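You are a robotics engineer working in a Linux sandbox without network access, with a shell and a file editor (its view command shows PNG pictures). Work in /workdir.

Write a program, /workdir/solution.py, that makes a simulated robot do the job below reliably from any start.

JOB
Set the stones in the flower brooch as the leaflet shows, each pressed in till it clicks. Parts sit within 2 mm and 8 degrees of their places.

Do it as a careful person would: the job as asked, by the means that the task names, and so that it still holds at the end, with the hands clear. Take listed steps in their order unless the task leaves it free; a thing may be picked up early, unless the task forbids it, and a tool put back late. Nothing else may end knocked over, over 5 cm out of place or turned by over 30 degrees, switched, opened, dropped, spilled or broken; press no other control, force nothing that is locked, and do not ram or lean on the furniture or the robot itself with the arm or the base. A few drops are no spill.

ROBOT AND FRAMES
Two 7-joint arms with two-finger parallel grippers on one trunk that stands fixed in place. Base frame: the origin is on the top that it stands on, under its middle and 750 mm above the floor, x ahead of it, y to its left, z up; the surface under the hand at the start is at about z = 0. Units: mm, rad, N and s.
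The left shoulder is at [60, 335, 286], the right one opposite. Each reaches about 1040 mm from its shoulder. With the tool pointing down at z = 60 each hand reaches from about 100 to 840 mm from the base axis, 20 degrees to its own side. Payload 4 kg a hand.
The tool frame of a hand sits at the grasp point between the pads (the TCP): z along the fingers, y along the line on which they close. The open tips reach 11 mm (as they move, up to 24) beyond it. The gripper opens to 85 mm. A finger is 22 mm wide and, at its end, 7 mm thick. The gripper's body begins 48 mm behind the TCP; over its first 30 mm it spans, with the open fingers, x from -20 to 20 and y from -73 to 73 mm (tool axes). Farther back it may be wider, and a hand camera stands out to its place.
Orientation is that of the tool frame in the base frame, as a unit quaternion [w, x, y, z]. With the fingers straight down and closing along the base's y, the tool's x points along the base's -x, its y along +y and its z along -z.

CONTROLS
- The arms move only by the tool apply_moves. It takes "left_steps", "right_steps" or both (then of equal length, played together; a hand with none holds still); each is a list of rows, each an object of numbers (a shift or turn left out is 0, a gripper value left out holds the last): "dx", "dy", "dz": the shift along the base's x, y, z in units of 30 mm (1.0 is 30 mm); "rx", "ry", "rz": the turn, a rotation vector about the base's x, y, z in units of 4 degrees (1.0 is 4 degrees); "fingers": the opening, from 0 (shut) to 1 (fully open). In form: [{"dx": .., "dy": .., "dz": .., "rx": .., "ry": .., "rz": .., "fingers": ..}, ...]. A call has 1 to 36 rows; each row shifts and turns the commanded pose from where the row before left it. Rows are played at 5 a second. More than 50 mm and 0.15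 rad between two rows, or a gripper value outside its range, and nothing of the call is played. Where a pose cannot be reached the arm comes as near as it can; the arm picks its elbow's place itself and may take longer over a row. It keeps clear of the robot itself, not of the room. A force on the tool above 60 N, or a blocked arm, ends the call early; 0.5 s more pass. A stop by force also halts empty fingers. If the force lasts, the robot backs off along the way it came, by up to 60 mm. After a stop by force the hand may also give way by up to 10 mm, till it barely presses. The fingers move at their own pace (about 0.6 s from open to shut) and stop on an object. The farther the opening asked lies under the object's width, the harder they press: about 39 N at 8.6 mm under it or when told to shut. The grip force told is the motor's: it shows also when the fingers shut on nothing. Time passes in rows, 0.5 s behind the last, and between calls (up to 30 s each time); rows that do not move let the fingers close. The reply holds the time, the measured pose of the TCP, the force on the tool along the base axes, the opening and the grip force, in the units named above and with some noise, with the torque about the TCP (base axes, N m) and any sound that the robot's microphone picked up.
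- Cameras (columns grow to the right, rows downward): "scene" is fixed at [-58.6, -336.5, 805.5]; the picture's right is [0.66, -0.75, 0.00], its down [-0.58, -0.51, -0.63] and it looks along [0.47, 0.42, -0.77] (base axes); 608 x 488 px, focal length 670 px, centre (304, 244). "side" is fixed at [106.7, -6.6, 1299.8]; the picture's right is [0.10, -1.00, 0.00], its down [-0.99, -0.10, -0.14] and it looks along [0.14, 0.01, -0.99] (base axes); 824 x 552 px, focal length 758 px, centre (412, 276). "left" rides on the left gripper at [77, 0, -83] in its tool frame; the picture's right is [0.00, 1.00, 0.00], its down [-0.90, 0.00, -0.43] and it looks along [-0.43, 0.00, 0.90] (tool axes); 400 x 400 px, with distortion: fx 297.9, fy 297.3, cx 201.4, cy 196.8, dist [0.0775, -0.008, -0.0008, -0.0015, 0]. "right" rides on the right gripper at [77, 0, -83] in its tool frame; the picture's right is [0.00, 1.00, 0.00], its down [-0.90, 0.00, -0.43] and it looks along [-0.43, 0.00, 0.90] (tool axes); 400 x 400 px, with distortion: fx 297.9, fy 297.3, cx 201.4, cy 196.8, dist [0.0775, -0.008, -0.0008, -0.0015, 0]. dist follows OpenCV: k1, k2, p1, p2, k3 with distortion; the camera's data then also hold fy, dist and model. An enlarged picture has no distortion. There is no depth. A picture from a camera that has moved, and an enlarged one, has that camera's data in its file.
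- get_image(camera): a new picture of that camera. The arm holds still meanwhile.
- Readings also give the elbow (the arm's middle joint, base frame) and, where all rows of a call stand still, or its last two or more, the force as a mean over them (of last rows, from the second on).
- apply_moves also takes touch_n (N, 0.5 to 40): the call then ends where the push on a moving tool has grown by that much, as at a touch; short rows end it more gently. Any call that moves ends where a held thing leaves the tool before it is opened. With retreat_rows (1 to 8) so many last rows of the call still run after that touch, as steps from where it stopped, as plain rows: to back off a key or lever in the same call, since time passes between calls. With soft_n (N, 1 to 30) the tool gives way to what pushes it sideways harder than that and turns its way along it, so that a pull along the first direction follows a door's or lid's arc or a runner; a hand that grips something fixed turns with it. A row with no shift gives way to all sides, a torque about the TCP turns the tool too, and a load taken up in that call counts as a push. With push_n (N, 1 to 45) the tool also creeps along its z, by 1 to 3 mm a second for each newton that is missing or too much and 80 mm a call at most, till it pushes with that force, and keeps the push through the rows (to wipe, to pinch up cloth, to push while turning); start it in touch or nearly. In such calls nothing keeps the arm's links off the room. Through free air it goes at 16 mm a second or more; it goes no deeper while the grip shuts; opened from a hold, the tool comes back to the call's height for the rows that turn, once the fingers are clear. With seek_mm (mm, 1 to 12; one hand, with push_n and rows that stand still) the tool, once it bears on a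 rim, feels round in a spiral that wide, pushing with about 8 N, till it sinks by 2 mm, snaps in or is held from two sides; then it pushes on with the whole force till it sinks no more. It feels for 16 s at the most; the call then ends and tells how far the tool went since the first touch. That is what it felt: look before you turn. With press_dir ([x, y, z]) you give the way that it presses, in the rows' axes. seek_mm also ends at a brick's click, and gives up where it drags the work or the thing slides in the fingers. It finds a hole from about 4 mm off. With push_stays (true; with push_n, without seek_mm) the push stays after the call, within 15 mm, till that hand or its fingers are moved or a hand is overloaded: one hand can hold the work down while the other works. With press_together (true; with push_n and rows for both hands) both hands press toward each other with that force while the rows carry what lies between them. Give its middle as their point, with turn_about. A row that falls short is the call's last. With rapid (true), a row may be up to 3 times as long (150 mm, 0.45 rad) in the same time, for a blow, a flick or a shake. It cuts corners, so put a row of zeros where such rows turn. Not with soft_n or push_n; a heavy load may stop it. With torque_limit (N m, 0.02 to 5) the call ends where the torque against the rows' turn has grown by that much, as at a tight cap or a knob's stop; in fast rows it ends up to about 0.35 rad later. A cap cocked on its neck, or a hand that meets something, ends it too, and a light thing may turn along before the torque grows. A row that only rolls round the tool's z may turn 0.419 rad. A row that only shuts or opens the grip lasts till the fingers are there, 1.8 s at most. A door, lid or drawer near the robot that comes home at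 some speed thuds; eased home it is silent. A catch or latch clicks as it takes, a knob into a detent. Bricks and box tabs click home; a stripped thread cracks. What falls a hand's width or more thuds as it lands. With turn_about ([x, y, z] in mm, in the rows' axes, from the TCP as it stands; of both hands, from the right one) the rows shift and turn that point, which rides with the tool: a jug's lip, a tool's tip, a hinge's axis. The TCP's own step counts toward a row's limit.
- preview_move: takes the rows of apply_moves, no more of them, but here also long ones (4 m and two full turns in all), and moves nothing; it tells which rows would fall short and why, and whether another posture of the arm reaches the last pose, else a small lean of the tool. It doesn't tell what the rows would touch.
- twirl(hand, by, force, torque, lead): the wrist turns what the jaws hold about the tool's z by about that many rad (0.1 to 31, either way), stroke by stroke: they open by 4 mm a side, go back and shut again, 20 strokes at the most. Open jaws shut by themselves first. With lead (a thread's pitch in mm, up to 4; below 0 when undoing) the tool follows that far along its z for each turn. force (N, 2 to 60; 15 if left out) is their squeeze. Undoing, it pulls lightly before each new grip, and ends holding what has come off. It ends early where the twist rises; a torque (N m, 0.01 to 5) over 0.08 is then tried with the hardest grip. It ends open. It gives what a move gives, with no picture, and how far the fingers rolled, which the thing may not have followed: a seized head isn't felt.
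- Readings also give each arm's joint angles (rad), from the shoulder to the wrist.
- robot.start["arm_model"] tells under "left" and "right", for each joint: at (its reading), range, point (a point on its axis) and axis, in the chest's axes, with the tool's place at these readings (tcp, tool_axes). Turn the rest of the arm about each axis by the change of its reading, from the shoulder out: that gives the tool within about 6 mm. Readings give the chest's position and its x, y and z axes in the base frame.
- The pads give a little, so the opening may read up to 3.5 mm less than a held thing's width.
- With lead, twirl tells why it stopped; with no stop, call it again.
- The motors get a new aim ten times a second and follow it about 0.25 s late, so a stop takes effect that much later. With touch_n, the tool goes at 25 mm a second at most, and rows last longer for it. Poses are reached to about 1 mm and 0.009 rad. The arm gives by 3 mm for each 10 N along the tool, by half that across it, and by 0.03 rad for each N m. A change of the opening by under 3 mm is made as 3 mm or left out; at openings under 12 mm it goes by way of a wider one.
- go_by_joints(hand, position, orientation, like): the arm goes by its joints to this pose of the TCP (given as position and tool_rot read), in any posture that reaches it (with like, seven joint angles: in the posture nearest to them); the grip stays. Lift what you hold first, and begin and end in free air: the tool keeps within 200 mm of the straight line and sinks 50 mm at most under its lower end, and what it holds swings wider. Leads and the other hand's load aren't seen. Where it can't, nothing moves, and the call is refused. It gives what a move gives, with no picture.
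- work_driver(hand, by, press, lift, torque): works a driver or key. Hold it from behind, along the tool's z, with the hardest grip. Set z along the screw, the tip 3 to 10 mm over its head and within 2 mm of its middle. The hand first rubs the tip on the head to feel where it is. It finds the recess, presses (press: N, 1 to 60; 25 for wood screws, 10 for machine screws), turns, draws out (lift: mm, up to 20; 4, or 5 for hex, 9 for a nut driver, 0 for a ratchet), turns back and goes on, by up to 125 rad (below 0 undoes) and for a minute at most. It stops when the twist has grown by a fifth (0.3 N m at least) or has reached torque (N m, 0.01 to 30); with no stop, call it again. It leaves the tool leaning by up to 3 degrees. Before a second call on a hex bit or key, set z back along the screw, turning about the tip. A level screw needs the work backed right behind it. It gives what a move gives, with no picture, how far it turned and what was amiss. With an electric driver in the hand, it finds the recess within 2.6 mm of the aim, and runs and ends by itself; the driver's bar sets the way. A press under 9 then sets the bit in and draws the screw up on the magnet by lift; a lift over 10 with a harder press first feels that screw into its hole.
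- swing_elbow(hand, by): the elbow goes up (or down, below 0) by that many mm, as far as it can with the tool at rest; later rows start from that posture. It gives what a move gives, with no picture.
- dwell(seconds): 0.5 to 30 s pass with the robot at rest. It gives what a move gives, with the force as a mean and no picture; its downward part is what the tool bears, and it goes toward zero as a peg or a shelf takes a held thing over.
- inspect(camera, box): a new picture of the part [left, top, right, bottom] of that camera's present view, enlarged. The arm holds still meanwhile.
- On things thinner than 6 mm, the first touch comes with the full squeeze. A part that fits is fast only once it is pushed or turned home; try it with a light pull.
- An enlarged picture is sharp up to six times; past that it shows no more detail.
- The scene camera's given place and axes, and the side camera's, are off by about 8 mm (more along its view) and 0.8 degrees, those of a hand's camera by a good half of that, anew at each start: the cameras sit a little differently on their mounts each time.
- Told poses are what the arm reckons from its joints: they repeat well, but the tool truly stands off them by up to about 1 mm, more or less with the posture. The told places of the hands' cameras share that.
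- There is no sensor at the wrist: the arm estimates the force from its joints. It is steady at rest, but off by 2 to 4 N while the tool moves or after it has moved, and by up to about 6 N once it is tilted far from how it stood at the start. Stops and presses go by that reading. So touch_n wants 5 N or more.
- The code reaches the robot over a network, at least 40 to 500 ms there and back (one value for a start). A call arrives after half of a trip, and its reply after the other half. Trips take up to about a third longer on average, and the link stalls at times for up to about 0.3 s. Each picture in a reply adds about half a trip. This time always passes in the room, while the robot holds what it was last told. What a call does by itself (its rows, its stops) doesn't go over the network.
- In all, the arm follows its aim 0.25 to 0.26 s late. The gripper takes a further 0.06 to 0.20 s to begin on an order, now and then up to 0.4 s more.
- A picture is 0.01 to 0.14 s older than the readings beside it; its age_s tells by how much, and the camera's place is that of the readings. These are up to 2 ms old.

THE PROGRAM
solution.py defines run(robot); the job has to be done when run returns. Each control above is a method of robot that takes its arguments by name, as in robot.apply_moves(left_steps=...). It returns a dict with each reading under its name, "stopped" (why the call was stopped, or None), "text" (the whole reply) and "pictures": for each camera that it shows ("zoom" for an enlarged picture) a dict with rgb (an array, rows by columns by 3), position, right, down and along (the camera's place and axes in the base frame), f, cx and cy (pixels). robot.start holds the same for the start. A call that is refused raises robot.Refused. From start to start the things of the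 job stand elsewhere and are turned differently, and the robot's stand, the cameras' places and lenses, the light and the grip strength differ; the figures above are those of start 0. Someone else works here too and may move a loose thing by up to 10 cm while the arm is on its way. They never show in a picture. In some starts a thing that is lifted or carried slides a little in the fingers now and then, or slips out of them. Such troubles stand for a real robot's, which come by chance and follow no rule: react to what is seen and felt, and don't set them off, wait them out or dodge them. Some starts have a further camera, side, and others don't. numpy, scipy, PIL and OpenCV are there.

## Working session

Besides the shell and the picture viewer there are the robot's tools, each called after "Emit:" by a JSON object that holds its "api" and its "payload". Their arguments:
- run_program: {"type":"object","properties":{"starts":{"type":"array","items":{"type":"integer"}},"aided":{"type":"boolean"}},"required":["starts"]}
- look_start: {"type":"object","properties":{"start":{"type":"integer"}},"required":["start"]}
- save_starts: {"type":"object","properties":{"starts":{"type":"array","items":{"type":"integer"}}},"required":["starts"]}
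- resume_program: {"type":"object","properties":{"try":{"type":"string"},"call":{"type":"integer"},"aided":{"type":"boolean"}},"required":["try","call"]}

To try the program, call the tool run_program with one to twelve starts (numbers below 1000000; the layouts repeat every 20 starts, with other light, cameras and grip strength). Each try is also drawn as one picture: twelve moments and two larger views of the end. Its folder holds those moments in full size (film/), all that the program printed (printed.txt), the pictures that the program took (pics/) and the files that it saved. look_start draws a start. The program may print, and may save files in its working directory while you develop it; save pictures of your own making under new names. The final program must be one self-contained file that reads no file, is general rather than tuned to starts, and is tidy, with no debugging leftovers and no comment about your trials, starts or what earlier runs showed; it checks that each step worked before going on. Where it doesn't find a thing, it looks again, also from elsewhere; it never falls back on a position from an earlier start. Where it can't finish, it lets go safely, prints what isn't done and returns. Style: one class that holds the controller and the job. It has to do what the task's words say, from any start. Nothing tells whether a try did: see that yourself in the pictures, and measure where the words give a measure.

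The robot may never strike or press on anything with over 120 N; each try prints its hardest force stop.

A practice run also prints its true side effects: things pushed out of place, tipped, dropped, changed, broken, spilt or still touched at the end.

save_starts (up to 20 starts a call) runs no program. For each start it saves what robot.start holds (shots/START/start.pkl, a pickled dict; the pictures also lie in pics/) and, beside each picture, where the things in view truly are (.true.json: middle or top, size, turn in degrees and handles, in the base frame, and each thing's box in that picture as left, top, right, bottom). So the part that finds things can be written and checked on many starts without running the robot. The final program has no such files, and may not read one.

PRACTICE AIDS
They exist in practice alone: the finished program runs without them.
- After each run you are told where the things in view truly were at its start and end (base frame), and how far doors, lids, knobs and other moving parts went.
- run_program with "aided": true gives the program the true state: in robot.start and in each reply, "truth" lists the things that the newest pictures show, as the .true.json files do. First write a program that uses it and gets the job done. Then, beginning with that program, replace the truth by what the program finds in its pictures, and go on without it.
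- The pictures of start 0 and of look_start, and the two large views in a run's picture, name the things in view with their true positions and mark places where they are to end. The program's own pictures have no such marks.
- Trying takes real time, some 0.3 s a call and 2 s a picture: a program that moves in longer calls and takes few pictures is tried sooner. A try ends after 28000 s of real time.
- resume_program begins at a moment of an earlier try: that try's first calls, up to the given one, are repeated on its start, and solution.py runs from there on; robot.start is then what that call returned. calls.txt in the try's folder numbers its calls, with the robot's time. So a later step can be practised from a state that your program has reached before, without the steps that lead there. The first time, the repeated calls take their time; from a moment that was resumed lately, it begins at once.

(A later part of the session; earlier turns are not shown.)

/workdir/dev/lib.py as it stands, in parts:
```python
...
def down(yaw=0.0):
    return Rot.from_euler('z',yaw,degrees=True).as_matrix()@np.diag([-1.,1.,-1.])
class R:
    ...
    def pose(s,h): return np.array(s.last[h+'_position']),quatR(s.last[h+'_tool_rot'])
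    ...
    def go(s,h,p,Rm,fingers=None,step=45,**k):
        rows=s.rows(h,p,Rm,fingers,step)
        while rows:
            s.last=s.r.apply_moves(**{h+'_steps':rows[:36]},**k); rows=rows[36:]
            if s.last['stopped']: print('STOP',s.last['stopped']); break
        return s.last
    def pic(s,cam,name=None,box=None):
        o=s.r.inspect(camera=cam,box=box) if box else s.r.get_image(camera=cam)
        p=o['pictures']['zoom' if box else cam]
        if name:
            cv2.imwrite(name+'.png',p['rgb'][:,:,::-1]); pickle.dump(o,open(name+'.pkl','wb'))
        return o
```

```bash
cd /workdir/runs/003_start0; grep -v '^STOP' printed.txt | cut -c1-420 | head -60; python3 -c "
import cv2,numpy as np
a=[cv2.imread(n+'.png') for n in 'b0z b1z b2z b3z b4z b5z b6z b7z b8z m0 m1 m2 closed other'.split()]
a+=[a[0]*0]
cv2.imwrite('/workdir/dev/v.png',np.vstack([np.hstack(a[:5]),np.hstack(a[5:10]),np.hstack(a[10:])]))"
```

```text
0 0 [266. -50. 152.] [266.0, -50.5, 152.8] [0.318, 0.431, -0.815, 2.04, 0.422, 0.84, 1.766] [225.1, -283.0, 670.0]
0 25 [320. -50. 150.] [319.7, -49.4, 150.5] [0.11, 0.791, -0.866, 1.635, 0.244, 1.248, 2.138] [355.0, -305.2, 584.9]
0 25 [319. -50. 240.] [319.0, -50.1, 240.6] [0.08, 0.665, -0.932, 1.515, 0.169, 1.461, 2.136] [315.0, -318.0, 620.1]
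{'stopped': None, 'text': 'every row is in reach', 'every row is in reach': '', 'truth': [{'name': 'petal stone', 'centre': [411.0, 174.0, 18.0], 'size': [18.0, 18.0, 12.0], 'yaw': -179.0, 'tilt': 0, 'foot_top_z': [12.0, 25.0]}, {'name': 'petal stone', 'centre': [229.0, 121.0, 18.0], 'size': [18.0, 18.0, 12.0], 'yaw': 142.0, 'tilt': 0, 'foot_top_z': [12.0, 25.0]}, {'name': 'petal stone', 'centre': [439.0, -156.0, 6.0
-60 0 [277. -31. 152.] [276.7, -30.2, 151.7] [0.534, 0.412, -0.538, 1.976, 0.278, 0.829, 0.869] [206.1, -251.1, 673.2]
-90 -15 [288.   4. 142.] [288.6, 4.1, 142.7] [0.862, 0.606, -0.314, 1.662, 0.314, 1.168, 0.258] [219.0, -153.0, 633.0]
-120 10 [288. -50. 154.] [288.3, -50.7, 154.9] [0.611, 0.253, -0.291, 2.175, 0.086, 0.548, 0.093] [148.0, -275.1, 693.7]
{'stopped': None, 'text': 'every row is in reach', 'every row is in reach': '', 'truth': [{'name': 'petal stone', 'centre': [411.0, 174.0, 18.0], 'size': [18.0, 18.0, 12.0], 'yaw': -179.0, 'tilt': 0, 'foot_top_z': [12.0, 25.0]}, {'name': 'petal stone', 'centre': [229.0, 121.0, 18.0], 'size': [18.0, 18.0, 12.0], 'yaw': 142.0, 'tilt': 0, 'foot_top_z': [12.0, 25.0]}, {'name': 'petal stone', 'centre': [439.0, -156.0, 6.0
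-180 0 [319. -50. 170.] [319.0, -48.9, 170.0] [0.805, 0.346, -0.021, 1.923, 0.007, 0.876, -0.829] [163.2, -231.0, 682.0]
-180 25 [256. -50. 170.] [254.8, -51.0, 170.1] [1.639, 0.216, 0.353, 2.264, 0.6, 0.639, -1.778] [58.8, -237.0, 696.1]
-240 0 [304. -77. 170.] [303.9, -75.9, 170.4] [1.136, 0.29, 0.422, 2.033, -0.162, 0.846, -1.676] [117.0, -221.1, 688.0]
[-9, -130, 30] -90 right hand would fall short: row 3 (row 3: joint 4 at its end (1 is at the shoulder); short by 95.0 mm and 0.349 rad; no clear posture reaches the last pose from here; it does with the tool turned by [0.0, -0.262, 0.0] rad about the base axes)
[-9, -130, 30] -180 right hand would fall short: row 3 (row 3: joint 4 at its end (1 is at the shoulder); short by 95.0 mm and 0.087 rad; no clear posture reaches the last pose from here; it does with the tool turned by [0.0, -0.262, 0.0] rad about the base axes)
[-9, -130, 30] -270 right hand would fall short: row 3 (row 3: joint 4, 7 at its end (1 is at the shoulder); short by 103.0 mm and 0.576 rad; no clear posture reaches the last pose from here; it does with the tool turned by [0.0, -0.262, 0.0] rad about the base axes)
[93, 2, 30] -90 right hand would fall short: row 3 (row 3: the arm would meet the robot's body; short by 29.0 mm and 0.122 rad; no clear posture reaches the last pose from here)
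[93, 2, 30] -180 every row is in reach
[93, 2, 30] -270 right hand would fall short: row 3 (row 3: the arm would meet the robot's body; short by 29.0 mm and 0.175 rad; no clear posture reaches the last pose from here)
[141, -246, 40] -90 right hand would fall short: row 2, 3 (row 2: joint 4 at its end (1 is at the shoulder); short by 27.0 mm and 0.122 rad; no clear posture reaches the last pose from here; it does with the tool turned by [0.0, 0.524, 0.0] rad about the base axes)
[141, -246, 40] -180 right hand would fall short: row 2, 3 (row 2: joint 4 at its end (1 is at the shoulder); short by 28.0 mm and 0.035 rad; no clear posture reaches the last pose from here; it does with the tool turned by [-0.524, 0.0, 0.0] rad about the base axes)
[141, -246, 40] -270 right hand would fall short: row 2, 3 (row 2: joint 4 at its end (1 is at the shoulder); short by 24.0 mm and 0.175 rad; no clear posture reaches the last pose from here; it does with the tool turned by [-0.524, 0.0, 0.0] rad about the base axes)
[15, -104, 30] -90 right hand would fall short: row 3 (row 3: the arm would meet the robot's body; short by 6.0 mm and 0.017 rad; no clear posture reaches the last pose from here; it does with the tool turned by [0.0, 0.262, 0.0] rad about the base axes)
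[15, -104, 30] -180 right hand would fall short: row 3 (row 3: the arm would meet the robot's body; short by 22.0 mm and 0.017 rad; no clear posture reaches the last pose from here)
[15, -104, 30] -270 right hand would fall short: row 3 (row 3: joint 4, 7 at its end (1 is at the shoulder); short by 54.0 mm and 0.332 rad; another posture of the arm reaches the last pose)
1 85.1 [300.5, -199.8, 23.1] [1.7, -1.1, -0.2] stopped in row 25 (right hand): the force on the tool changed by as much as was asked; the commanded pose now lies on the row's line, as far along as the tool got
    [300.5, -199.8, 23.1] [1.8, -1.3, -0.3]
0.5 42.5 [300.0, -199.8, 34.1] [-0.3, -0.9, -0.5] stopped in row 12 (right hand): the force on the tool changed by as much as was asked; the commanded pose now lies on the row's line, as far along as the tool got
    [300.0, -199.9, 34.1] [-0.4, -0.9, -0.5]
0.35 29.7 [299.8, -199.6, 35.5] [1.1, -1.4, -0.6] stopped in row 12 (right hand): the force on the tool changed by as much as was asked; the commanded pose now lies on the row's line, as far along as the tool got
    [299.8, -199.6, 35.5] [0.8, -1.3, -1.1]
0.26 22.4 [300.3, -200.3, 36.1] [-1.1, -0.7, -0.9] stopped in row 12 (right hand): the force on the tool changed by as much as was asked; the commanded pose now lies on the row's line, as far along as the tool got
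    [300.3, -200.4, 36.1] [-0.9, -0.8, -1.0]
0.21 17.6 [300.3, -200.2, 36.3] [0.7, -0.7, -0.7] stopped in row 12 (right hand): the force on the tool changed by as much as was asked; the commanded pose now lies on the row's line, as far along as the tool got
    [300.1, -200.3, 36.3] [0.6, -0.7, -0.8]
0.1 9.2 [299.6, -200.3, 36.6] [-0.7, 0.0, -0.1] stopped in row 12 (right hand): the force on the tool changed by as much as was asked; the commanded pose now lies on the row's line, as far along as the tool got
    [299.6, -200.3, 36.6] [-0.8, -0.1, -0.7]
0 0.0 [300.6, -199.3, 35.9] [1.8, -1.6, -0.7] stopped in row 12 (right hand): the force on the tool changed by as much as was asked; the commanded pose now lies on the row's line, as far along as the tool got
    [300.4, -199.4, 35.9] [1.7, -2.0, -1.1]
clock: 92.2
left_position: [330.8, 329.6, 320.4]
left_tool_rot: [-0.002, -0.085, 0.996, 0.0]
left_force: [-0.4, -1.4, 1.9]
left_mean force: [-0.4, -1.32, 1.9]
left_moment: [0.19, 0.01, 0.06]
left_grip_width: 85.1
left_gripper_force: 0.0
left_joint angles: [-0.394, -0.075, -0.356, 1.883, -0.028, 1.332, 3.019]
left_elbow: [26.9, 322.0, 705.0]
right_position: [300.4, -199.4, 35.9]
right_tool_rot: [0.0, 0.0, 1.0, 0.002]
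right_force: [1.7, -2.0, -1.1]
right_mean force: [1.73, -1.89, -0.97]
right_moment: [0.35, 0.18, -0.02]
right_grip_width: 0.0
right_gripper_force: 28.3
right_joint angles: [0.457, 0.513, -0.042, 2.414, 0.082, 0.215, 2.567]
right_elbow: [248.0, -244.0, 651.8]
chest position: [-0.2, 0.1, 285.7]
chest axes: [[1.0, 0.0, 0.0], [0.0, 1.0, 0.0], [0.0, 0.0, 1.0]]
```

View /workdir/dev/v.png

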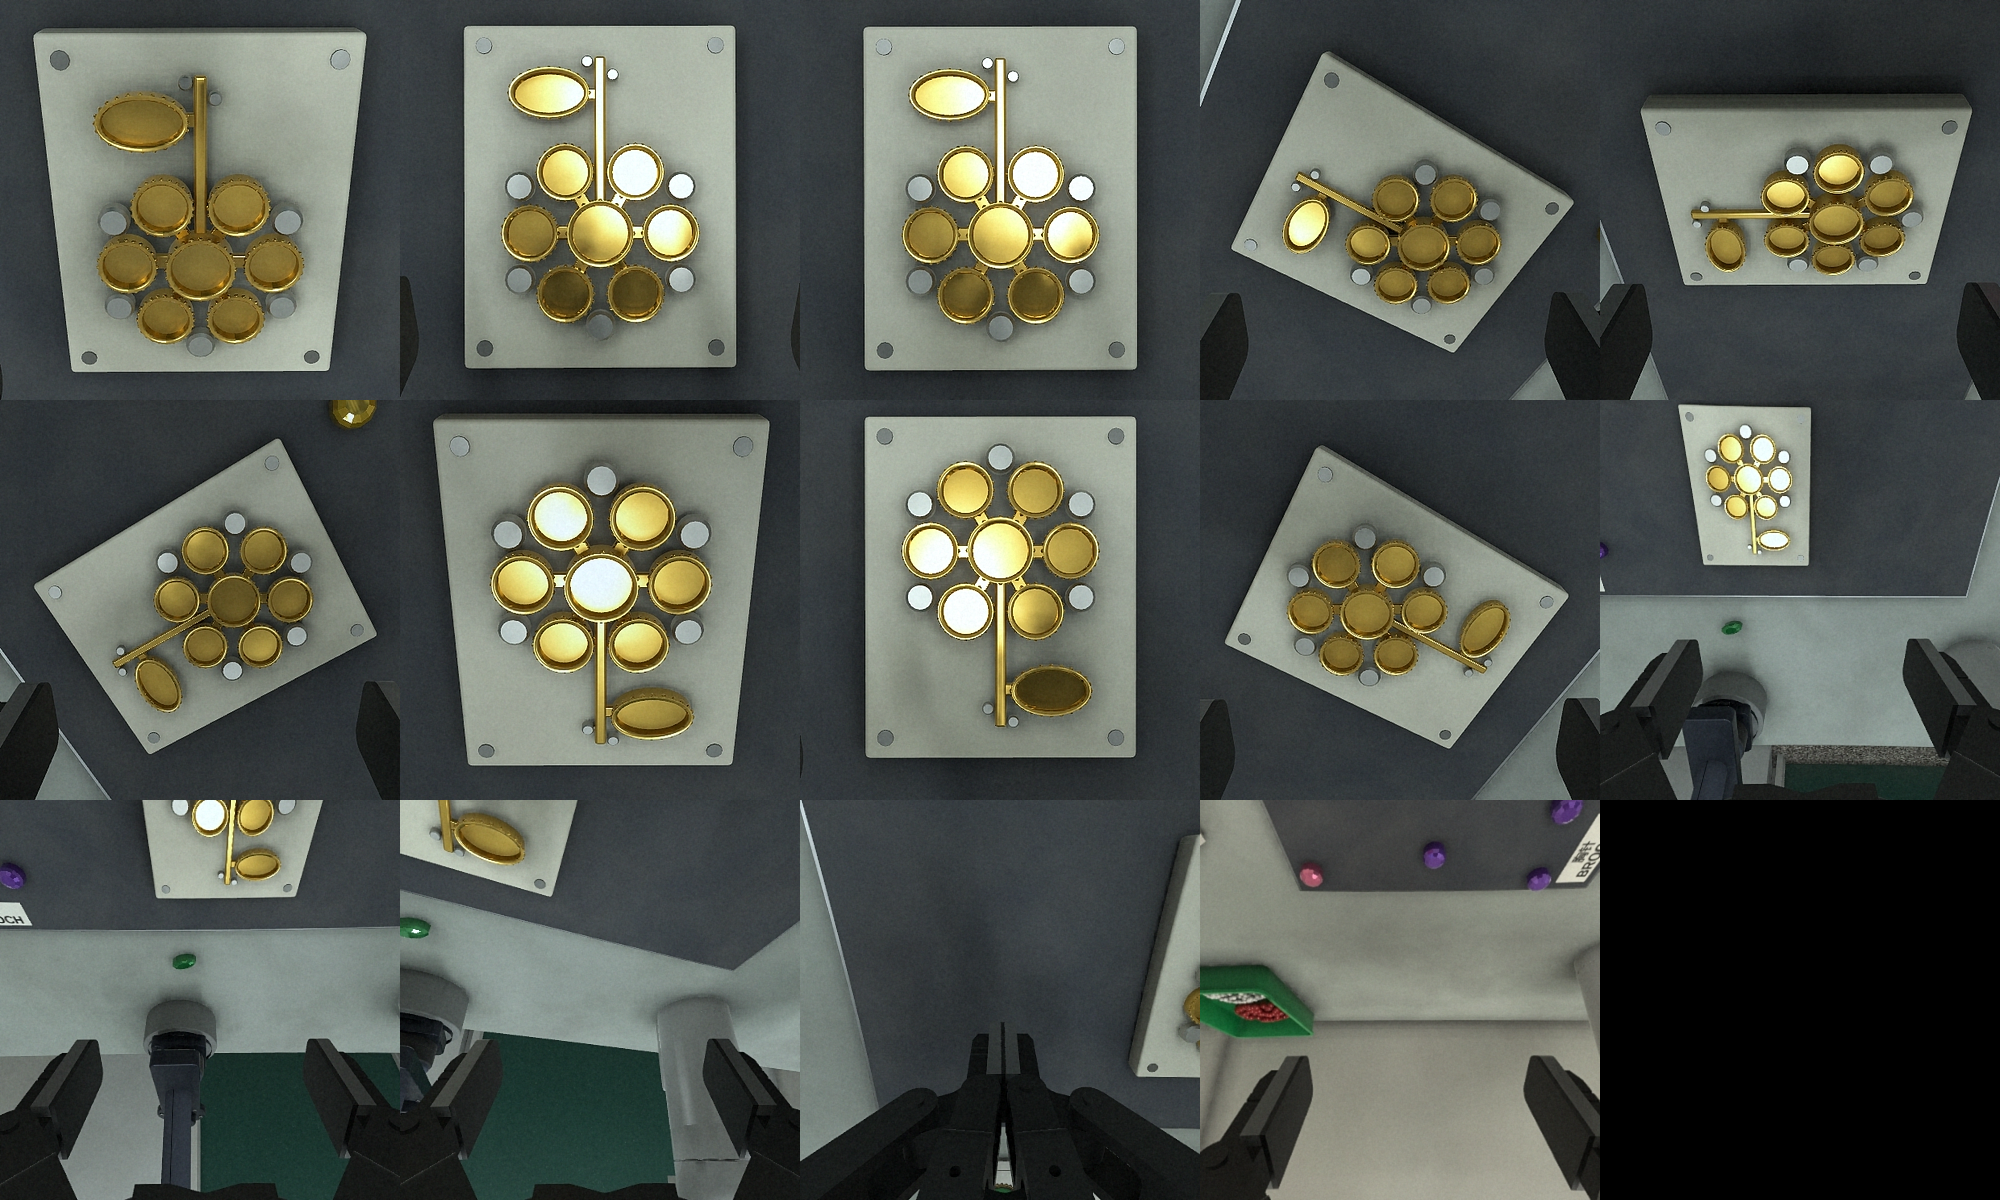

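```bash
cd /workdir/dev; cat > geo.py <<'E'
import numpy as np, cv2, pickle
from scipy.spatial.transform import Rotation as Rot
from scipy.optimize import least_squares
from scipy import ndimage as ndi
def camR(c): 
    M=np.c_[c['right'],c['down'],c['along']]
    u,_,v=np.linalg.svd(M); return u@v
def proj(c,P,R=None,t=None):
    R=camR(c) if R is None else R; t=c['position'] if t is None else t
    v=(np.asarray(P,float)-t)@R
    x,y=v[...,0]/v[...,2],v[...,1]/v[...,2]
    if 'dist' in c:
        k1,k2,p1,p2,k3=c['dist']; r2=x*x+y*y; g=1+k1*r2+k2*r2*r2
        x,y=x*g+2*p1*x*y+p2*(r2+2*x*x), y*g+p1*(r2+2*y*y)+2*p2*x*y
    return np.stack([x*c['f']+c['cx'],y*c.get('fy',c['f'])+c['cy']],-1)
def ortho(c,x0,x1,y0,y1,z,s,R=None,t=None):
    X,Y=np.meshgrid(np.arange(x0,x1,1/s),np.arange(y0,y1,1/s))
    u=proj(c,np.stack([X,Y,X*0+z],-1),R,t).astype(np.float32)
    return cv2.remap(c['rgb'],u[...,0],u[...,1],cv2.INTER_CUBIC)
E
cat > ba.py <<'E'
from geo import *
O=[pickle.load(open(f'../runs/003_start0/b{k}z.pkl','rb')) for k in range(9)]
obs=[]
for o in O:
    c=o['pictures']['zoom']; row=[]
    for sx,sy in ((-1,-1),(-1,1),(1,1),(1,-1)):
        x,y=288+sx*66,-50+sy*50
        im=ortho(c,x-12,x+12,y-12,y+12,28,8)
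        g=cv2.GaussianBlur(im.astype(np.float32).mean(2),(0,0),1.5)
        gx,gy=cv2.Sobel(g,5,1,0),cv2.Sobel(g,5,0,1)
        a=np.linspace(0,2*np.pi,48,endpoint=False)
        def sc(p):
            X,Y=p[0]+p[2]*np.cos(a),p[1]+p[2]*np.sin(a)
            return np.sqrt(np.abs(ndi.map_coordinates(gx,[Y,X],order=1)*np.cos(a)+ndi.map_coordinates(gy,[Y,X],order=1)*np.sin(a))).mean()
        best=max(((i,j,28) for i in range(40,150,3) for j in range(40,150,3)),key=sc)
        from scipy.optimize import minimize
        p=minimize(lambda p:-sc(p),np.array(best,float),method='Nelder-Mead').x
        P=np.array([x-12+p[0]/8,y-12+p[1]/8,28]); row.append(proj(c,P))
        print(P[:2].round(1),round(p[2]/8,2),end=' ')
    print(); obs.append(row)
obs=np.array(obs)
def res(p):
    dR=Rot.from_rotvec(p[:3]).as_matrix(); out=[]
    P=p[6:18].reshape(4,3)
    for o,u in zip(O,obs):
        c=o['pictures']['zoom']; R=camR(c)
        out.append(proj(c,P,R@dR,c['position']+R@p[3:6])-u)
    return np.ravel(out)
p0=np.r_[np.zeros(6),np.ravel([[288+sx*66,-50+sy*50,28] for sx,sy in ((-1,-1),(-1,1),(1,1),(1,-1))])]
s=least_squares(res,p0,loss='soft_l1',x_scale='jac')
print(np.degrees(s.x[:3]),s.x[3:6]); print(s.x[6:].reshape(4,3).round(2)); print(s.fun.reshape(9,8).round(1))
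pickle.dump((obs,s.x),open('ba.pkl','wb'))
E
python3 ba.py
```

```text
[224.  -97.4] 3.38 [223.6  -3.1] 3.47 [346.8  -2.6] 3.42 [347.5 -97. ] 3.44 
[223.6 -97.9] 3.53 [223.2  -3. ] 3.53 [347.2  -2.3] 3.42 [347.7 -97.3] 3.41 
[223.7 -98.5] 3.59 [223.6  -2.7] 3.33 [348.2  -2.1] 3.44 [348.8 -97.9] 3.42 
[221.3 -98.2] 3.63 [226.1   0.3] 3.39 [348.8   0.8] 3.42 [349.3 -93.4] 3.44 
[224.2 -96.9] 3.52 [228.6   0.9] 3.5 [351.    1.5] 3.43 [356.2 -96.4] 3.07 
[225.2 -99.2] 3.31 [224.8   5.5] 3.41 [353.    0.8] 3.56 [353.5 -93.6] 3.51 
[ 227.8 -102.9] 3.51 [227.1   1.5] 3.36 [354.9  -3.1] 3.57 [355.4 -97.6] 3.49 
[ 226.4 -103.2] 3.49 [225.9   1.9] 3.62 [355.1  -2.4] 3.48 [355.6 -97.5] 3.44 
[ 225.4 -106.9] 3.66 [224.5  -2.1] 3.27 [352.6  -6. ] 3.42 [ 353.  -100.7] 3.58 
[ 1.00454097  0.26094743 -0.80879546] [-1.2687776   8.11780249 -0.35587012]
[[ 225.78 -101.66   29.59]
 [ 226.2    -2.95   32.77]
 [ 350.48   -1.53   28.71]
 [ 352.34  -96.58   28.42]]
[[-8.7 -8.4  5.   0.2  0.6  1.3 -0.1  0.3]
 [-6.6 -6.7  4.4 -3.2  0.9  0.5 -0.6  0.6]
 [-6.  -2.9  2.3  0.4 -0.7  1.6  0.2  1.5]
 [ 4.7  0.5 -0.9 -2.4  0.4 -0.2  0.3  1.2]
 [ 2.6  0.1 -3.8  0.9 -1.  -1.1 -7.3 -3.9]
 [ 1.2 -2.5 10.   4.4  0.1  0.2  0.5  0.4]
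 [-4.3  0.3  7.  -0.5  0.3  0.4 -1.4  0.4]
 [-4.2 -4.7  7.7 -8.3  0.9  1.1 -0.2  1.4]
 [-6.1  3.9 -2.3 -1.6  0.3 -0.1  0.4 -0.4]]
```

```bash
cd /workdir/dev; python3 -c "
from geo import *
O=[pickle.load(open(f'../runs/003_start0/b{k}z.pkl','rb')) for k in range(9)]
a=[ortho(o['pictures']['zoom'],200,380,-120,20,28,3)[:,:,::-1] for o in O]
cv2.imwrite('v.png',np.vstack([np.hstack(a[i:i+3]) for i in (0,3,6)]))"
```

```text
(no output)
```

View /workdir/dev/v.png

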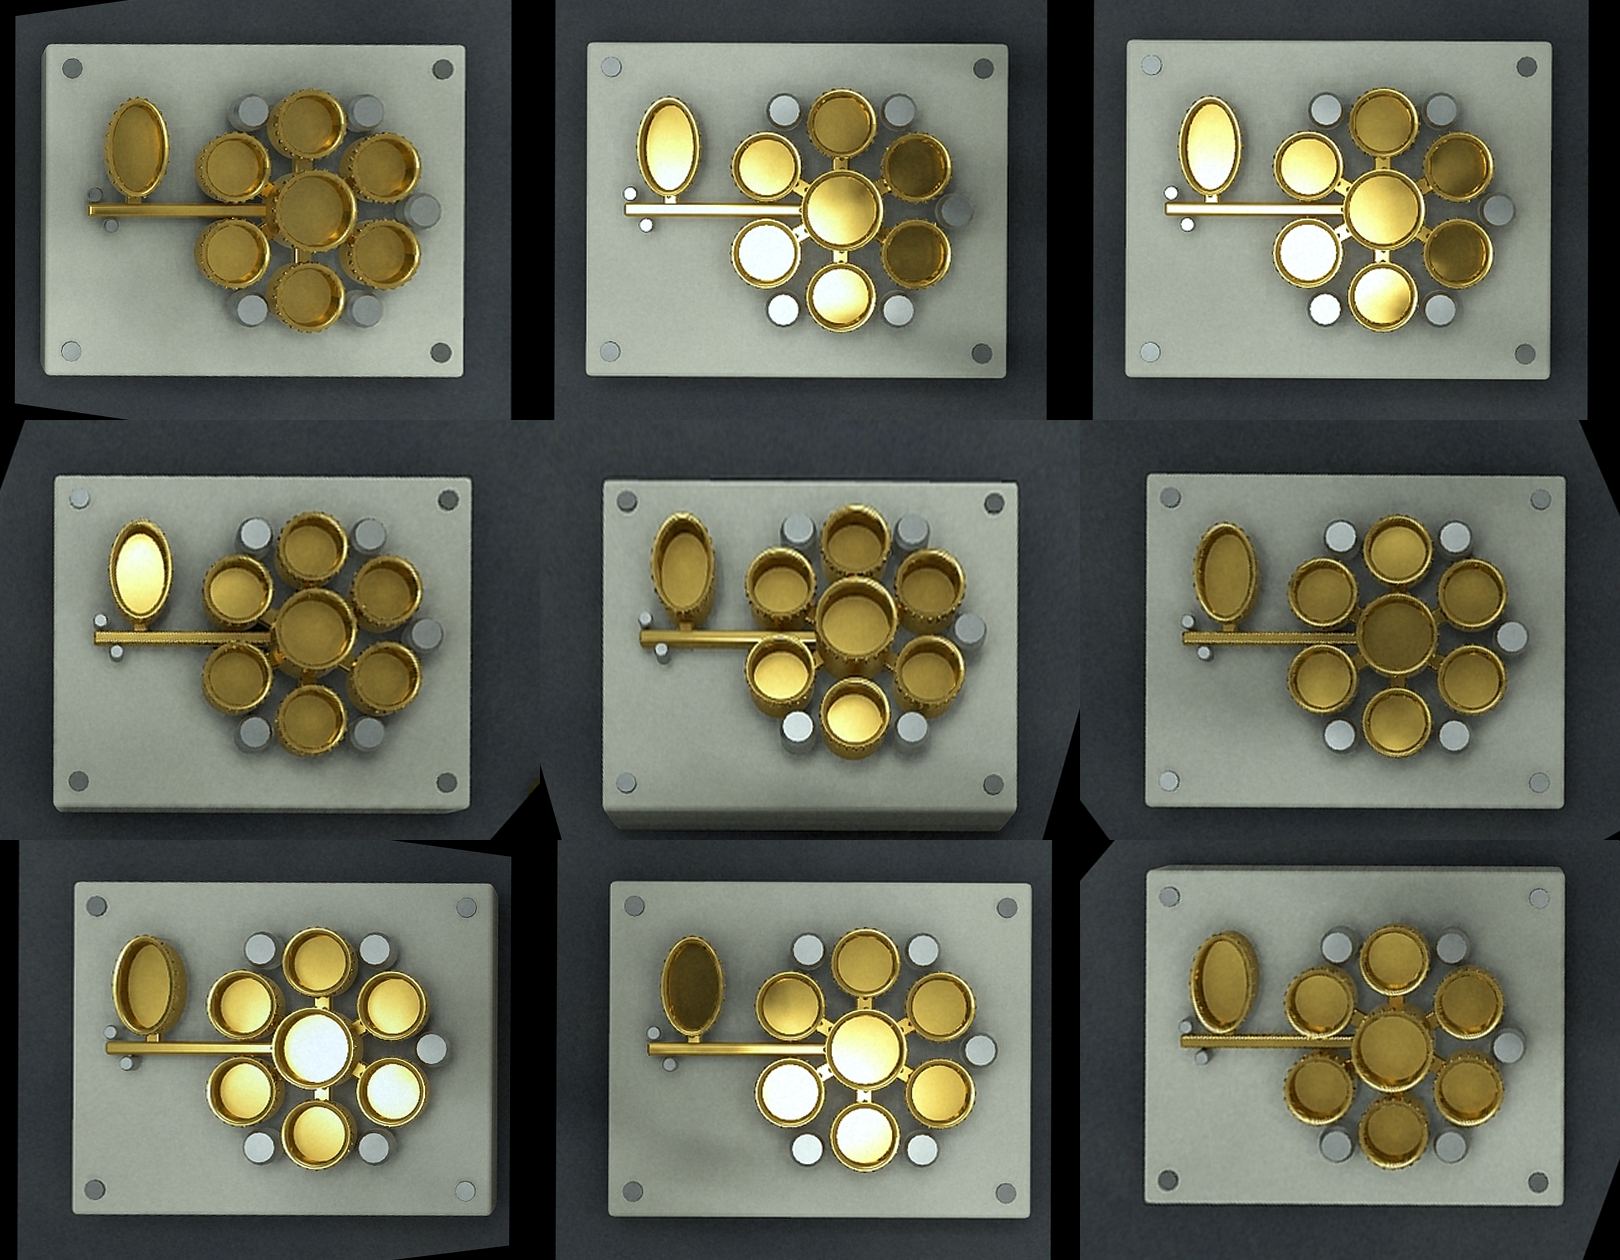

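```bash
cd /workdir/dev; sed -i 's/288+sx\*66,-50+sy\*50/289+sx*63,-50+sy*48/g' ba.py; python3 ba.py
```

```text
[224.  -97.4] 3.38 [223.6  -3.1] 3.47 [346.8  -2.6] 3.42 [347.5 -97. ] 3.44 
[223.6 -97.9] 3.53 [223.2  -3. ] 3.53 [347.2  -2.3] 3.42 [347.7 -97.3] 3.41 
[223.7 -98.5] 3.59 [223.6  -2.6] 3.33 [348.2  -2.1] 3.43 [348.8 -97.9] 3.42 
[221.3 -98.2] 3.63 [226.1   0.3] 3.39 [348.8   0.8] 3.42 [349.3 -93.4] 3.44 
[228.9 -93. ] 3.51 [228.6   0.9] 3.5 [351.    1.5] 3.43 [351.3 -92.3] 3.42 
[230.  -94.3] 3.5 [229.8   0.5] 3.34 [353.    0.8] 3.56 [353.5 -93.6] 3.51 
[232.1 -98.1] 3.46 [231.5  -3.6] 3.47 [354.7  -2.9] 3.31 [355.4 -97.6] 3.49 
[231.4 -98.1] 3.48 [230.8  -3. ] 3.45 [355.1  -2.4] 3.48 [355.6 -97.5] 3.44 
[ 229.7 -101.2] 3.51 [229.2  -6.7] 3.44 [352.6  -6. ] 3.42 [ 353.  -100.7] 3.58 
[ 0.28016312  0.1707109  -0.05777643] [-0.96490393  5.25820251 -7.02103343]
[[226.08 -99.49  28.71]
 [225.58  -1.81  28.71]
 [352.81  -1.05  28.99]
 [353.53 -98.66  28.66]]
[[-0.  -0.  -0.4  0.3  0.1  0.2  0.1 -0.2]
 [ 0.1  0.1  0.3  0.4  0.6  0.1  0.   0.2]
 [ 0.  -0.  -0.4 -0.5  0.2 -0.3  0.1 -0.3]
 [11.9 -1.8  0.  -0.3  0.1  0.   0.   0.3]
 [-0.5  0.2 -0.4 -0.5 -1.   0.  -0.4  0.1]
 [ 0.3  0.7  0.3  0.7  0.3  0.3  0.3  0.3]
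 [-0.2  0.6 -0.6  0.3 -0.  -0.4 -0.9  0.1]
 [ 0.7 -0.1  0.2 -0.3  0.3  0.   0.2 -0. ]
 [-0.1 -0.3 -0.3  0.1 -0.2 -0.  -0.2 -0.5]]
```

```bash
cd /workdir/dev; cat > ba2.py <<'E'
from geo import *
O=[pickle.load(open(f'../runs/003_start0/b{k}z.pkl','rb')) for k in range(9)]
obs,p=pickle.load(open('ba.pkl','rb'))
P=p[6:].reshape(4,3); 
L=np.mean([np.linalg.norm(P[2]-P[1]),np.linalg.norm(P[3]-P[0])]); W=np.mean([np.linalg.norm(P[1]-P[0]),np.linalg.norm(P[3]-P[2])])
print(L,W,P.mean(0))
M=np.array([[sx*L/2,sy*W/2,28.7] for sx,sy in ((-1,-1),(-1,1),(1,1),(1,-1))])
cams=[]
for k,(o,u) in enumerate(zip(O,obs)):
    c=o['pictures']['zoom']; R=camR(c); dR=Rot.from_rotvec(p[:3]).as_matrix()
    R0=R@dR; t0=c['position']+R@p[3:6]-[P[:,0].mean(),P[:,1].mean(),0]
    ok=slice(1,4) if k==3 else slice(0,4)
    def f(q):
        Z=Rot.from_euler('z',q[3]).as_matrix()
        return (proj(c,M,Z@R0,Z@t0+q[:3])-u)[ok].ravel()
    s=least_squares(f,np.zeros(4)); q=s.x; Z=Rot.from_euler('z',q[3]).as_matrix()
    print(k,q[:3].round(2),np.degrees(q[3]).round(2),np.abs(s.fun).max().round(2))
    cams.append((c,Z@R0,Z@t0+q[:3]))
pickle.dump(cams,open('cams.pkl','wb'))
ims=[]
for z in (30,32,34,36,37,39):
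    g=[]
    for c,R,t in cams:
        im=ortho(c,-62,62,-44,44,z,5,R,t).astype(np.float32)
        l=np.log(cv2.GaussianBlur(im,(0,0),1)+10)
        m=np.sqrt((cv2.Sobel(l,5,1,0)**2+cv2.Sobel(l,5,0,1)**2).sum(2))
        g.append(np.minimum(m,1))
    a=(np.mean(g,0)*255).astype(np.uint8); cv2.putText(a,str(z),(5,30),0,1,255,2); ims.append(a)
cv2.imwrite('v.png',np.vstack([np.hstack(ims[:3]),np.hstack(ims[3:])]))
E
python3 ba2.py
```

```text
127.34146513604173 97.65259167726339 [289.50062406 -50.25133355  28.76680227]
0 [ 0.1  -0.03 -0.24] -0.34 0.12
1 [0.06 0.09 0.01] -0.35 0.25
2 [-0.13 -0.03 -0.18] -0.29 0.29
3 [-0.14  0.12  0.32] -0.38 0.17
4 [-0.3   0.02 -0.11] -0.35 0.33
5 [ 0.01 -0.29  0.22] -0.29 0.15
6 [0.03 0.15 0.16] -0.42 0.68
7 [ 0.03 -0.17 -0.09] -0.34 0.24
8 [ 0.16 -0.11  0.07] -0.39 0.24
```

View /workdir/dev/v.png

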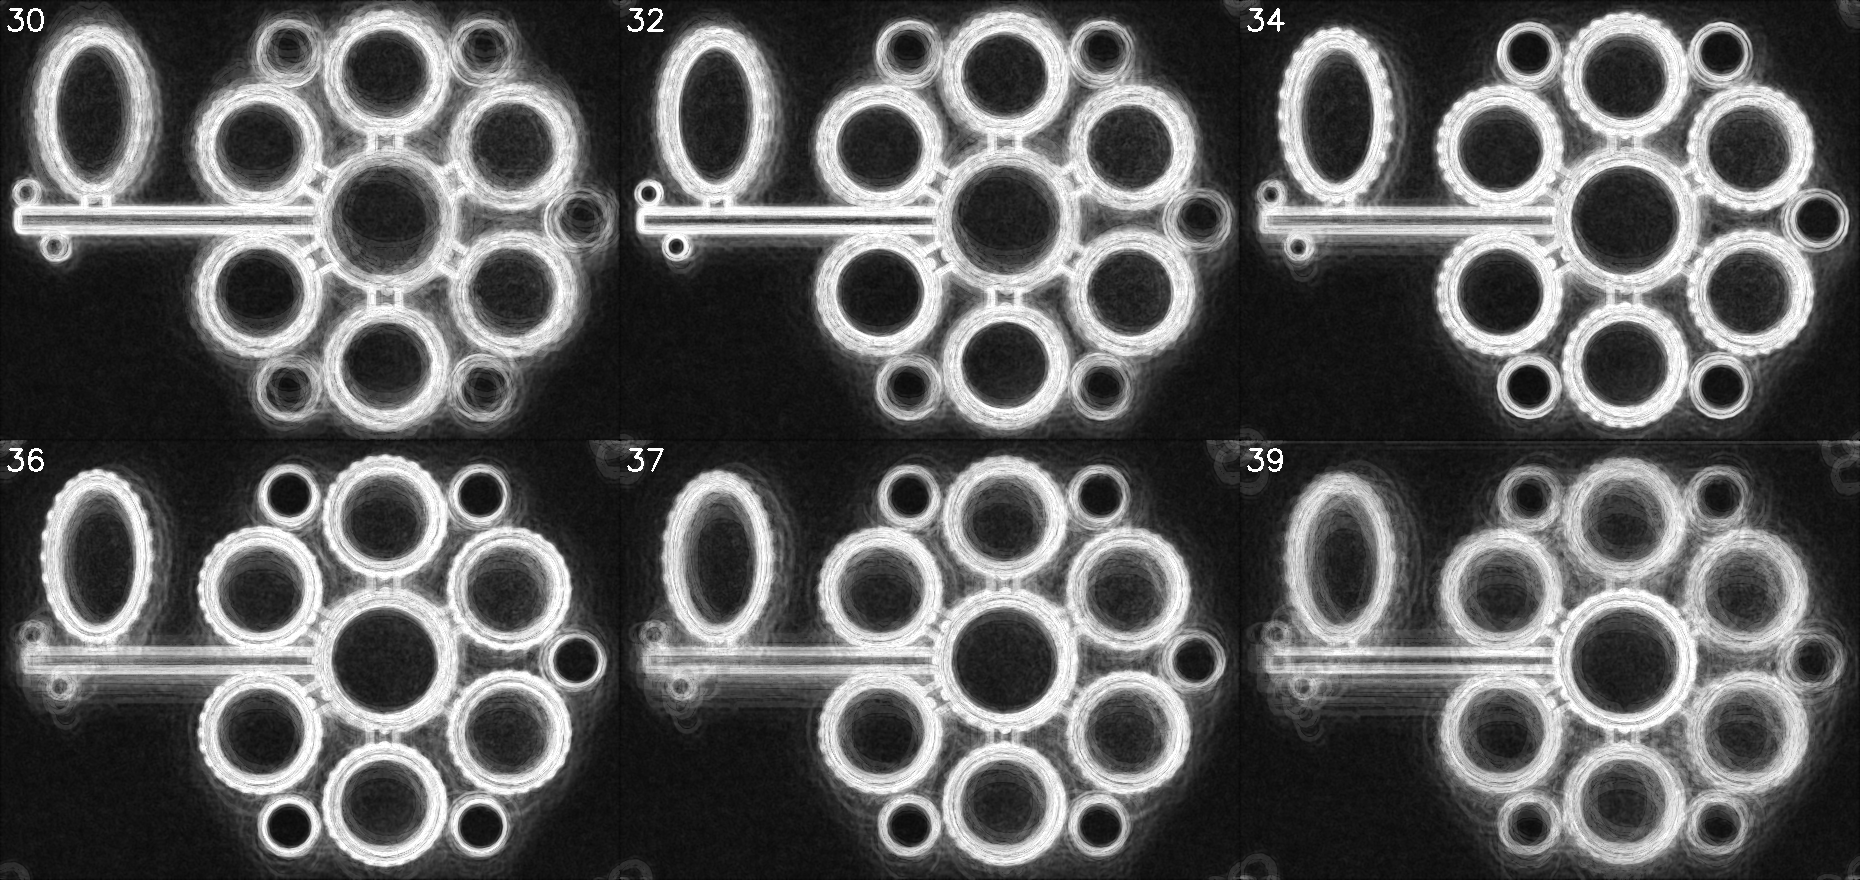

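```bash
cd /workdir; cat >> dev/lib.py <<'E'
    def zoom(s,h,pts,name=None,pad=15):
        p,Rm=s.pose(h)
        pos=p+Rm@[77,0,-83]; right=Rm@[0,1,0]; dn=Rm@[-.902,0,-.432]; al=Rm@[-.432,0,.902]
        v=np.atleast_2d(np.array(pts,float))-pos
        u=np.c_[v@right,v@dn]/(v@al)[:,None]*298+[200,198]
        lo,hi=u.min(0),u.max(0); m=(lo+hi)/2; k=max(max(hi-lo)/2+pad*298/(v@al).mean(),33)
        box=[int(max(0,m[0]-k)),int(max(0,m[1]-k)),int(min(400,m[0]+k)),int(min(400,m[1]+k))]
        return s.pic(h,name,box)
    def say(s,tag,h='right'):
        o=s.last
        extra=[l for l in o['text'].split('\n') if not l.startswith(('left','right_','chest','clock','right joints'))]
        print(tag,o['clock'],o[h+'_position'],o[h+'_force'],o[h+'_grip_width'],o[h+'_gripper_force'],extra)
    def grip(s,h,w,n=3):
        s.last=s.r.apply_moves(**{h+'_steps':[{'fingers':w/85}]+[{}]*n}); return s.last
    def truth(s,near):
        ts=[t for t in s.last.get('truth',[]) if 'stone' in t['name']]
        t=min(ts,key=lambda t:np.linalg.norm(np.array(t['centre'][:2])-near[:2])); return {k:t[k] for k in ('centre','yaw','tilt','foot_top_z')}
def tilt(yaw,pitch):
    return down(yaw)@Rot.from_euler('y',pitch,degrees=True).as_matrix()
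E
cat dev/lib.py > solution.py; cat >> solution.py <<'E'
def run(robot):
    r=R(robot); h='right'
    C=np.array([304.5,-50.15]); 
    def cup(a): return C+29*np.array([np.cos(np.radians(a+.35)),np.sin(np.radians(a+.35))])
    # side look with left hand
    r.go('left',[330,330,320],down(10))
    r.go('left',[310,150,75],tilt(-90+360*0,0) if False else down(90))
    r.go('left',[310,150,200],down(180))
    r.go('left',[310,150,200],down(270))
    r.go('left',[315,150,55],tilt(270,-50)); r.say('L','left')
    r.zoom('left',[[311,155,18]],'own',pad=12)
    r.go('left',[315,130,75],tilt(270,-55)); r.say('L','left')
    r.zoom('left',[[304,-50,40]],'s0',pad=45)
    r.go('left',[315,230,105],tilt(270,-55)); r.say('L','left')
    r.go(h,[376,58,200],down(-30),fingers=0.4)
    r.go(h,[376,58,60],down(-30)); r.zoom(h,[376,58,18],'p0')
    r.go(h,[376,58,12+24.2+4.5],down(-30),step=8); r.zoom(h,[376,58,18],'p1')
    r.grip(h,14); r.say('grip'); r.zoom(h,[376,58,18],'p2')
    r.go(h,[376,58,85],down(-30),step=15); r.say('lift'); r.zoom(h,[376,58,85-22],'p3'); print(r.truth([376,58]))
    r.zoom('left',[[376,58,65]],'s1',pad=25)
    c=cup(30); Rm=down(30)
    Rm=down(-60)
    r.go(h,[*c,85],Rm); r.go(h,[*c,60],Rm,step=10); r.say('above'); r.zoom(h,[*c,38],'p4',pad=25); r.zoom('left',[*c,42],'s2',pad=25)
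    r.go(h,[*c,45],Rm,step=1,touch_n=5); r.say('touch'); r.zoom(h,[*c,38],'p5',pad=25); r.zoom('left',[*c,42],'s3',pad=25); print(r.truth(c))
    for f in (8,12,16,20,25,30):
        r.last=robot.apply_moves(right_steps=[{}]*6,push_n=f); r.say(f'push{f}')
    r.zoom(h,[*c,38],'p6',pad=25); r.zoom('left',[*c,42],'s4',pad=25); print(r.truth(c))
    r.grip(h,24); r.say('open'); r.go(h,[*c,80],Rm,step=10);  r.grip(h,0)
    r.zoom('left',[*c,42],'s5',pad=25)
    r.go(h,[*c,60],Rm,step=1,touch_n=5); r.say('touch')
    for f in (10,20,30,40):
        r.last=robot.apply_moves(right_steps=[{}]*6,push_n=f); r.say(f'push{f}')
    r.go(h,[*c,90],Rm,step=10);  r.grip(h,60); r.zoom(h,[*c,38],'p7',pad=25); r.zoom('left',[*c,42],'s6',pad=25); print(r.truth(c))
E
```

```text
(no output)
```

Emit:
{"api": "run_program", "payload": {"starts": [0], "aided": true}}

```text
start 0: the program ran to its end; ended at 65 s after 47 calls; force stops 0; side effects: none; picture: runs/004_start0/film.png
truly, at the start (base frame, mm): petal stone middle [411.0, 174.0, 18.0], turned -179.0 degrees; petal stone middle [229.0, 121.0, 18.0], turned 142.0 degrees; petal stone middle [439.0, -156.0, 6.0], turned -138.0 degrees; petal stone middle [311.0, 155.0, 18.0], turned 45.0 degrees; petal stone middle [376.0, 58.0, 18.0], turned 108.0 degrees; petal stone middle [221.0, 181.0, 18.0], turned -54.0 degrees; centre stone middle [403.0, 3.0, 18.0], turned 171.0 degrees; leaf stone middle [124.0, -10.0, 6.0], turned 106.0 degrees; brooch leaflet middle [578.0, -57.0, 133.0], turned -91.0 degrees; brooch frame middle [286.0, -50.0, 33.0], turned -90.0 degrees; bead hank middle [593.0, 405.0, 17.0], turned 4.0 degrees; brooch work board middle [300.0, -50.0, 17.0], turned -90.0 degrees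; sample bead tub middle [590.0, 450.0, 23.0], turned -86.0 degrees; bead hank middle [587.0, 495.0, 17.0], turned 4.0 degrees
truly, at the end (base frame, mm): petal stone middle [411.0, 174.0, 18.0], turned -179.0 degrees; petal stone middle [229.0, 121.0, 18.0], turned 142.0 degrees; petal stone middle [439.0, -156.0, 6.0], turned -138.0 degrees; petal stone middle [311.0, 155.0, 18.0], turned 45.0 degrees; petal stone middle [330.0, -37.0, 39.0], turned 75.0 degrees; petal stone middle [221.0, 181.0, 18.0], turned -54.0 degrees; centre stone middle [403.0, 3.0, 18.0], turned 171.0 degrees; leaf stone middle [124.0, -10.0, 6.0], turned 106.0 degrees; brooch frame middle [286.0, -51.0, 33.0], turned -91.0 degrees; brooch work board middle [300.0, -50.0, 17.0], turned -90.0 degrees; brooch leaflet middle [578.0, -57.0, 133.0], turned -91.0 degrees; bead hank middle [593.0, 405.0, 17.0], turned 4.0 degrees; sample bead tub middle [590.0, 450.0, 23.0], turned -86.0 degrees; bead hank middle [587.0, 495.0, 17.0], turned 4.0 degrees
L 15.5 [313.9, 149.9, 55.9] [0.3, 2.6, 2.0] 85.1 0.1 []
L 16.6 [314.8, 129.9, 74.7] [1.3, 2.7, 1.3] 85.1 0.0 []
L 18.2 [315.3, 230.4, 104.6] [1.9, 1.4, 2.6] 85.1 0.0 []
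grip 26.7 [375.5, 58.3, 40.5] [-1.3, -0.4, -0.2] 17.6 18.5 []
lift 29.0 [375.8, 57.2, 83.7] [-1.4, -1.0, -2.4] 17.6 19.2 []
{'centre': [377.0, 57.0, 62.0], 'yaw': 107.0, 'tilt': 0, 'foot_top_z': [55.0, 68.0]}
above 32.3 [329.6, -34.2, 60.8] [0.5, -0.3, 0.8] 17.6 18.7 []
STOP stopped in row 3 (right hand): the force on the tool changed by as much as was asked; the commanded pose now lies on the row's line, as far along as the tool got
touch 34.2 [329.4, -34.4, 60.8] [-0.4, -1.3, -1.5] 17.6 18.6 ["stopped in row 3 (right hand): the force on the tool changed by as much as was asked; the commanded pose now lies on the row's line, as far along as the tool got"]
{'centre': [330.0, -35.0, 39.0], 'yaw': 77.0, 'tilt': 0, 'foot_top_z': [32.0, 45.0]}
push8 36.6 [329.7, -34.0, 60.6] [-0.7, -2.7, 8.8] 17.6 18.5 []
push12 38.5 [329.8, -33.9, 60.5] [-1.6, -3.5, 13.5] 17.6 18.3 []
push16 40.3 [329.8, -33.7, 60.5] [-2.1, -3.9, 15.8] 17.6 19.1 []
push20 42.2 [330.0, -33.5, 59.3] [-2.4, -5.2, 20.1] 17.6 19.0 ['heard: snap']
push25 44.1 [330.1, -33.3, 59.2] [-3.4, -6.7, 27.2] 17.6 19.1 []
push30 45.9 [330.2, -33.1, 59.2] [-3.7, -6.9, 29.6] 17.6 18.9 []
{'centre': [331.0, -34.0, 38.0], 'yaw': 77.0, 'tilt': 0, 'foot_top_z': [31.0, 44.0]}
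open 48.6 [330.2, -33.1, 59.5] [-2.3, -2.4, -2.5] 23.5 0.2 []
touch 53.7 [329.4, -35.0, 61.4] [-1.0, 0.2, -0.1] 17.2 39.0 []
push10 55.6 [329.4, -34.7, 59.9] [-0.3, -2.8, 9.5] 17.2 39.0 []
push20 57.4 [329.4, -34.6, 59.9] [-2.2, -5.2, 21.1] 17.2 38.1 []
push30 59.3 [329.5, -34.5, 59.8] [-3.8, -7.0, 30.3] 17.2 38.9 []
push40 61.2 [329.6, -34.4, 59.4] [-6.9, -7.5, 38.9] 17.2 38.6 []
{'centre': [330.0, -37.0, 39.0], 'yaw': 75.0, 'tilt': 0, 'foot_top_z': [32.0, 45.0]}
```

```bash
cd /workdir; cat > dev/mont.py <<'E'
import cv2,numpy as np,sys
d=sys.argv[1]; names=sys.argv[3:]; n=int(sys.argv[2])
a=[]
for x in names:
    im=cv2.imread(f'{d}/{x}' if x.endswith('.png') else f'{d}/{x}.png'); im=cv2.resize(im,(400,400)) if im is not None else np.zeros((400,400,3),np.uint8)
    cv2.putText(im,x.split('/')[-1],(5,20),0,.6,(0,255,255),2); a.append(im)
a+=[a[0]*0]*(-len(a)%n)
cv2.imwrite('/workdir/dev/v.png',np.vstack([np.hstack(a[i:i+n]) for i in range(0,len(a),n)]))
E
python3 dev/mont.py runs/004_start0 4 own s0 p0 p2 p3 s1 p4 s2 s3 p6 s4 s5 p7 s6; cat runs/004_start0/calls.txt | tail -16
```

```text
32 45.9 s apply_moves
33 46.1 s inspect
34 46.4 s inspect
35 48.6 s apply_moves
36 49.9 s apply_moves
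37 51.6 s apply_moves
38 51.7 s inspect
39 53.7 s apply_moves
40 55.6 s apply_moves
41 57.4 s apply_moves
42 59.3 s apply_moves
43 61.2 s apply_moves
44 62.6 s apply_moves
45 64.7 s apply_moves
46 64.9 s inspect
47 65.2 s inspect
```

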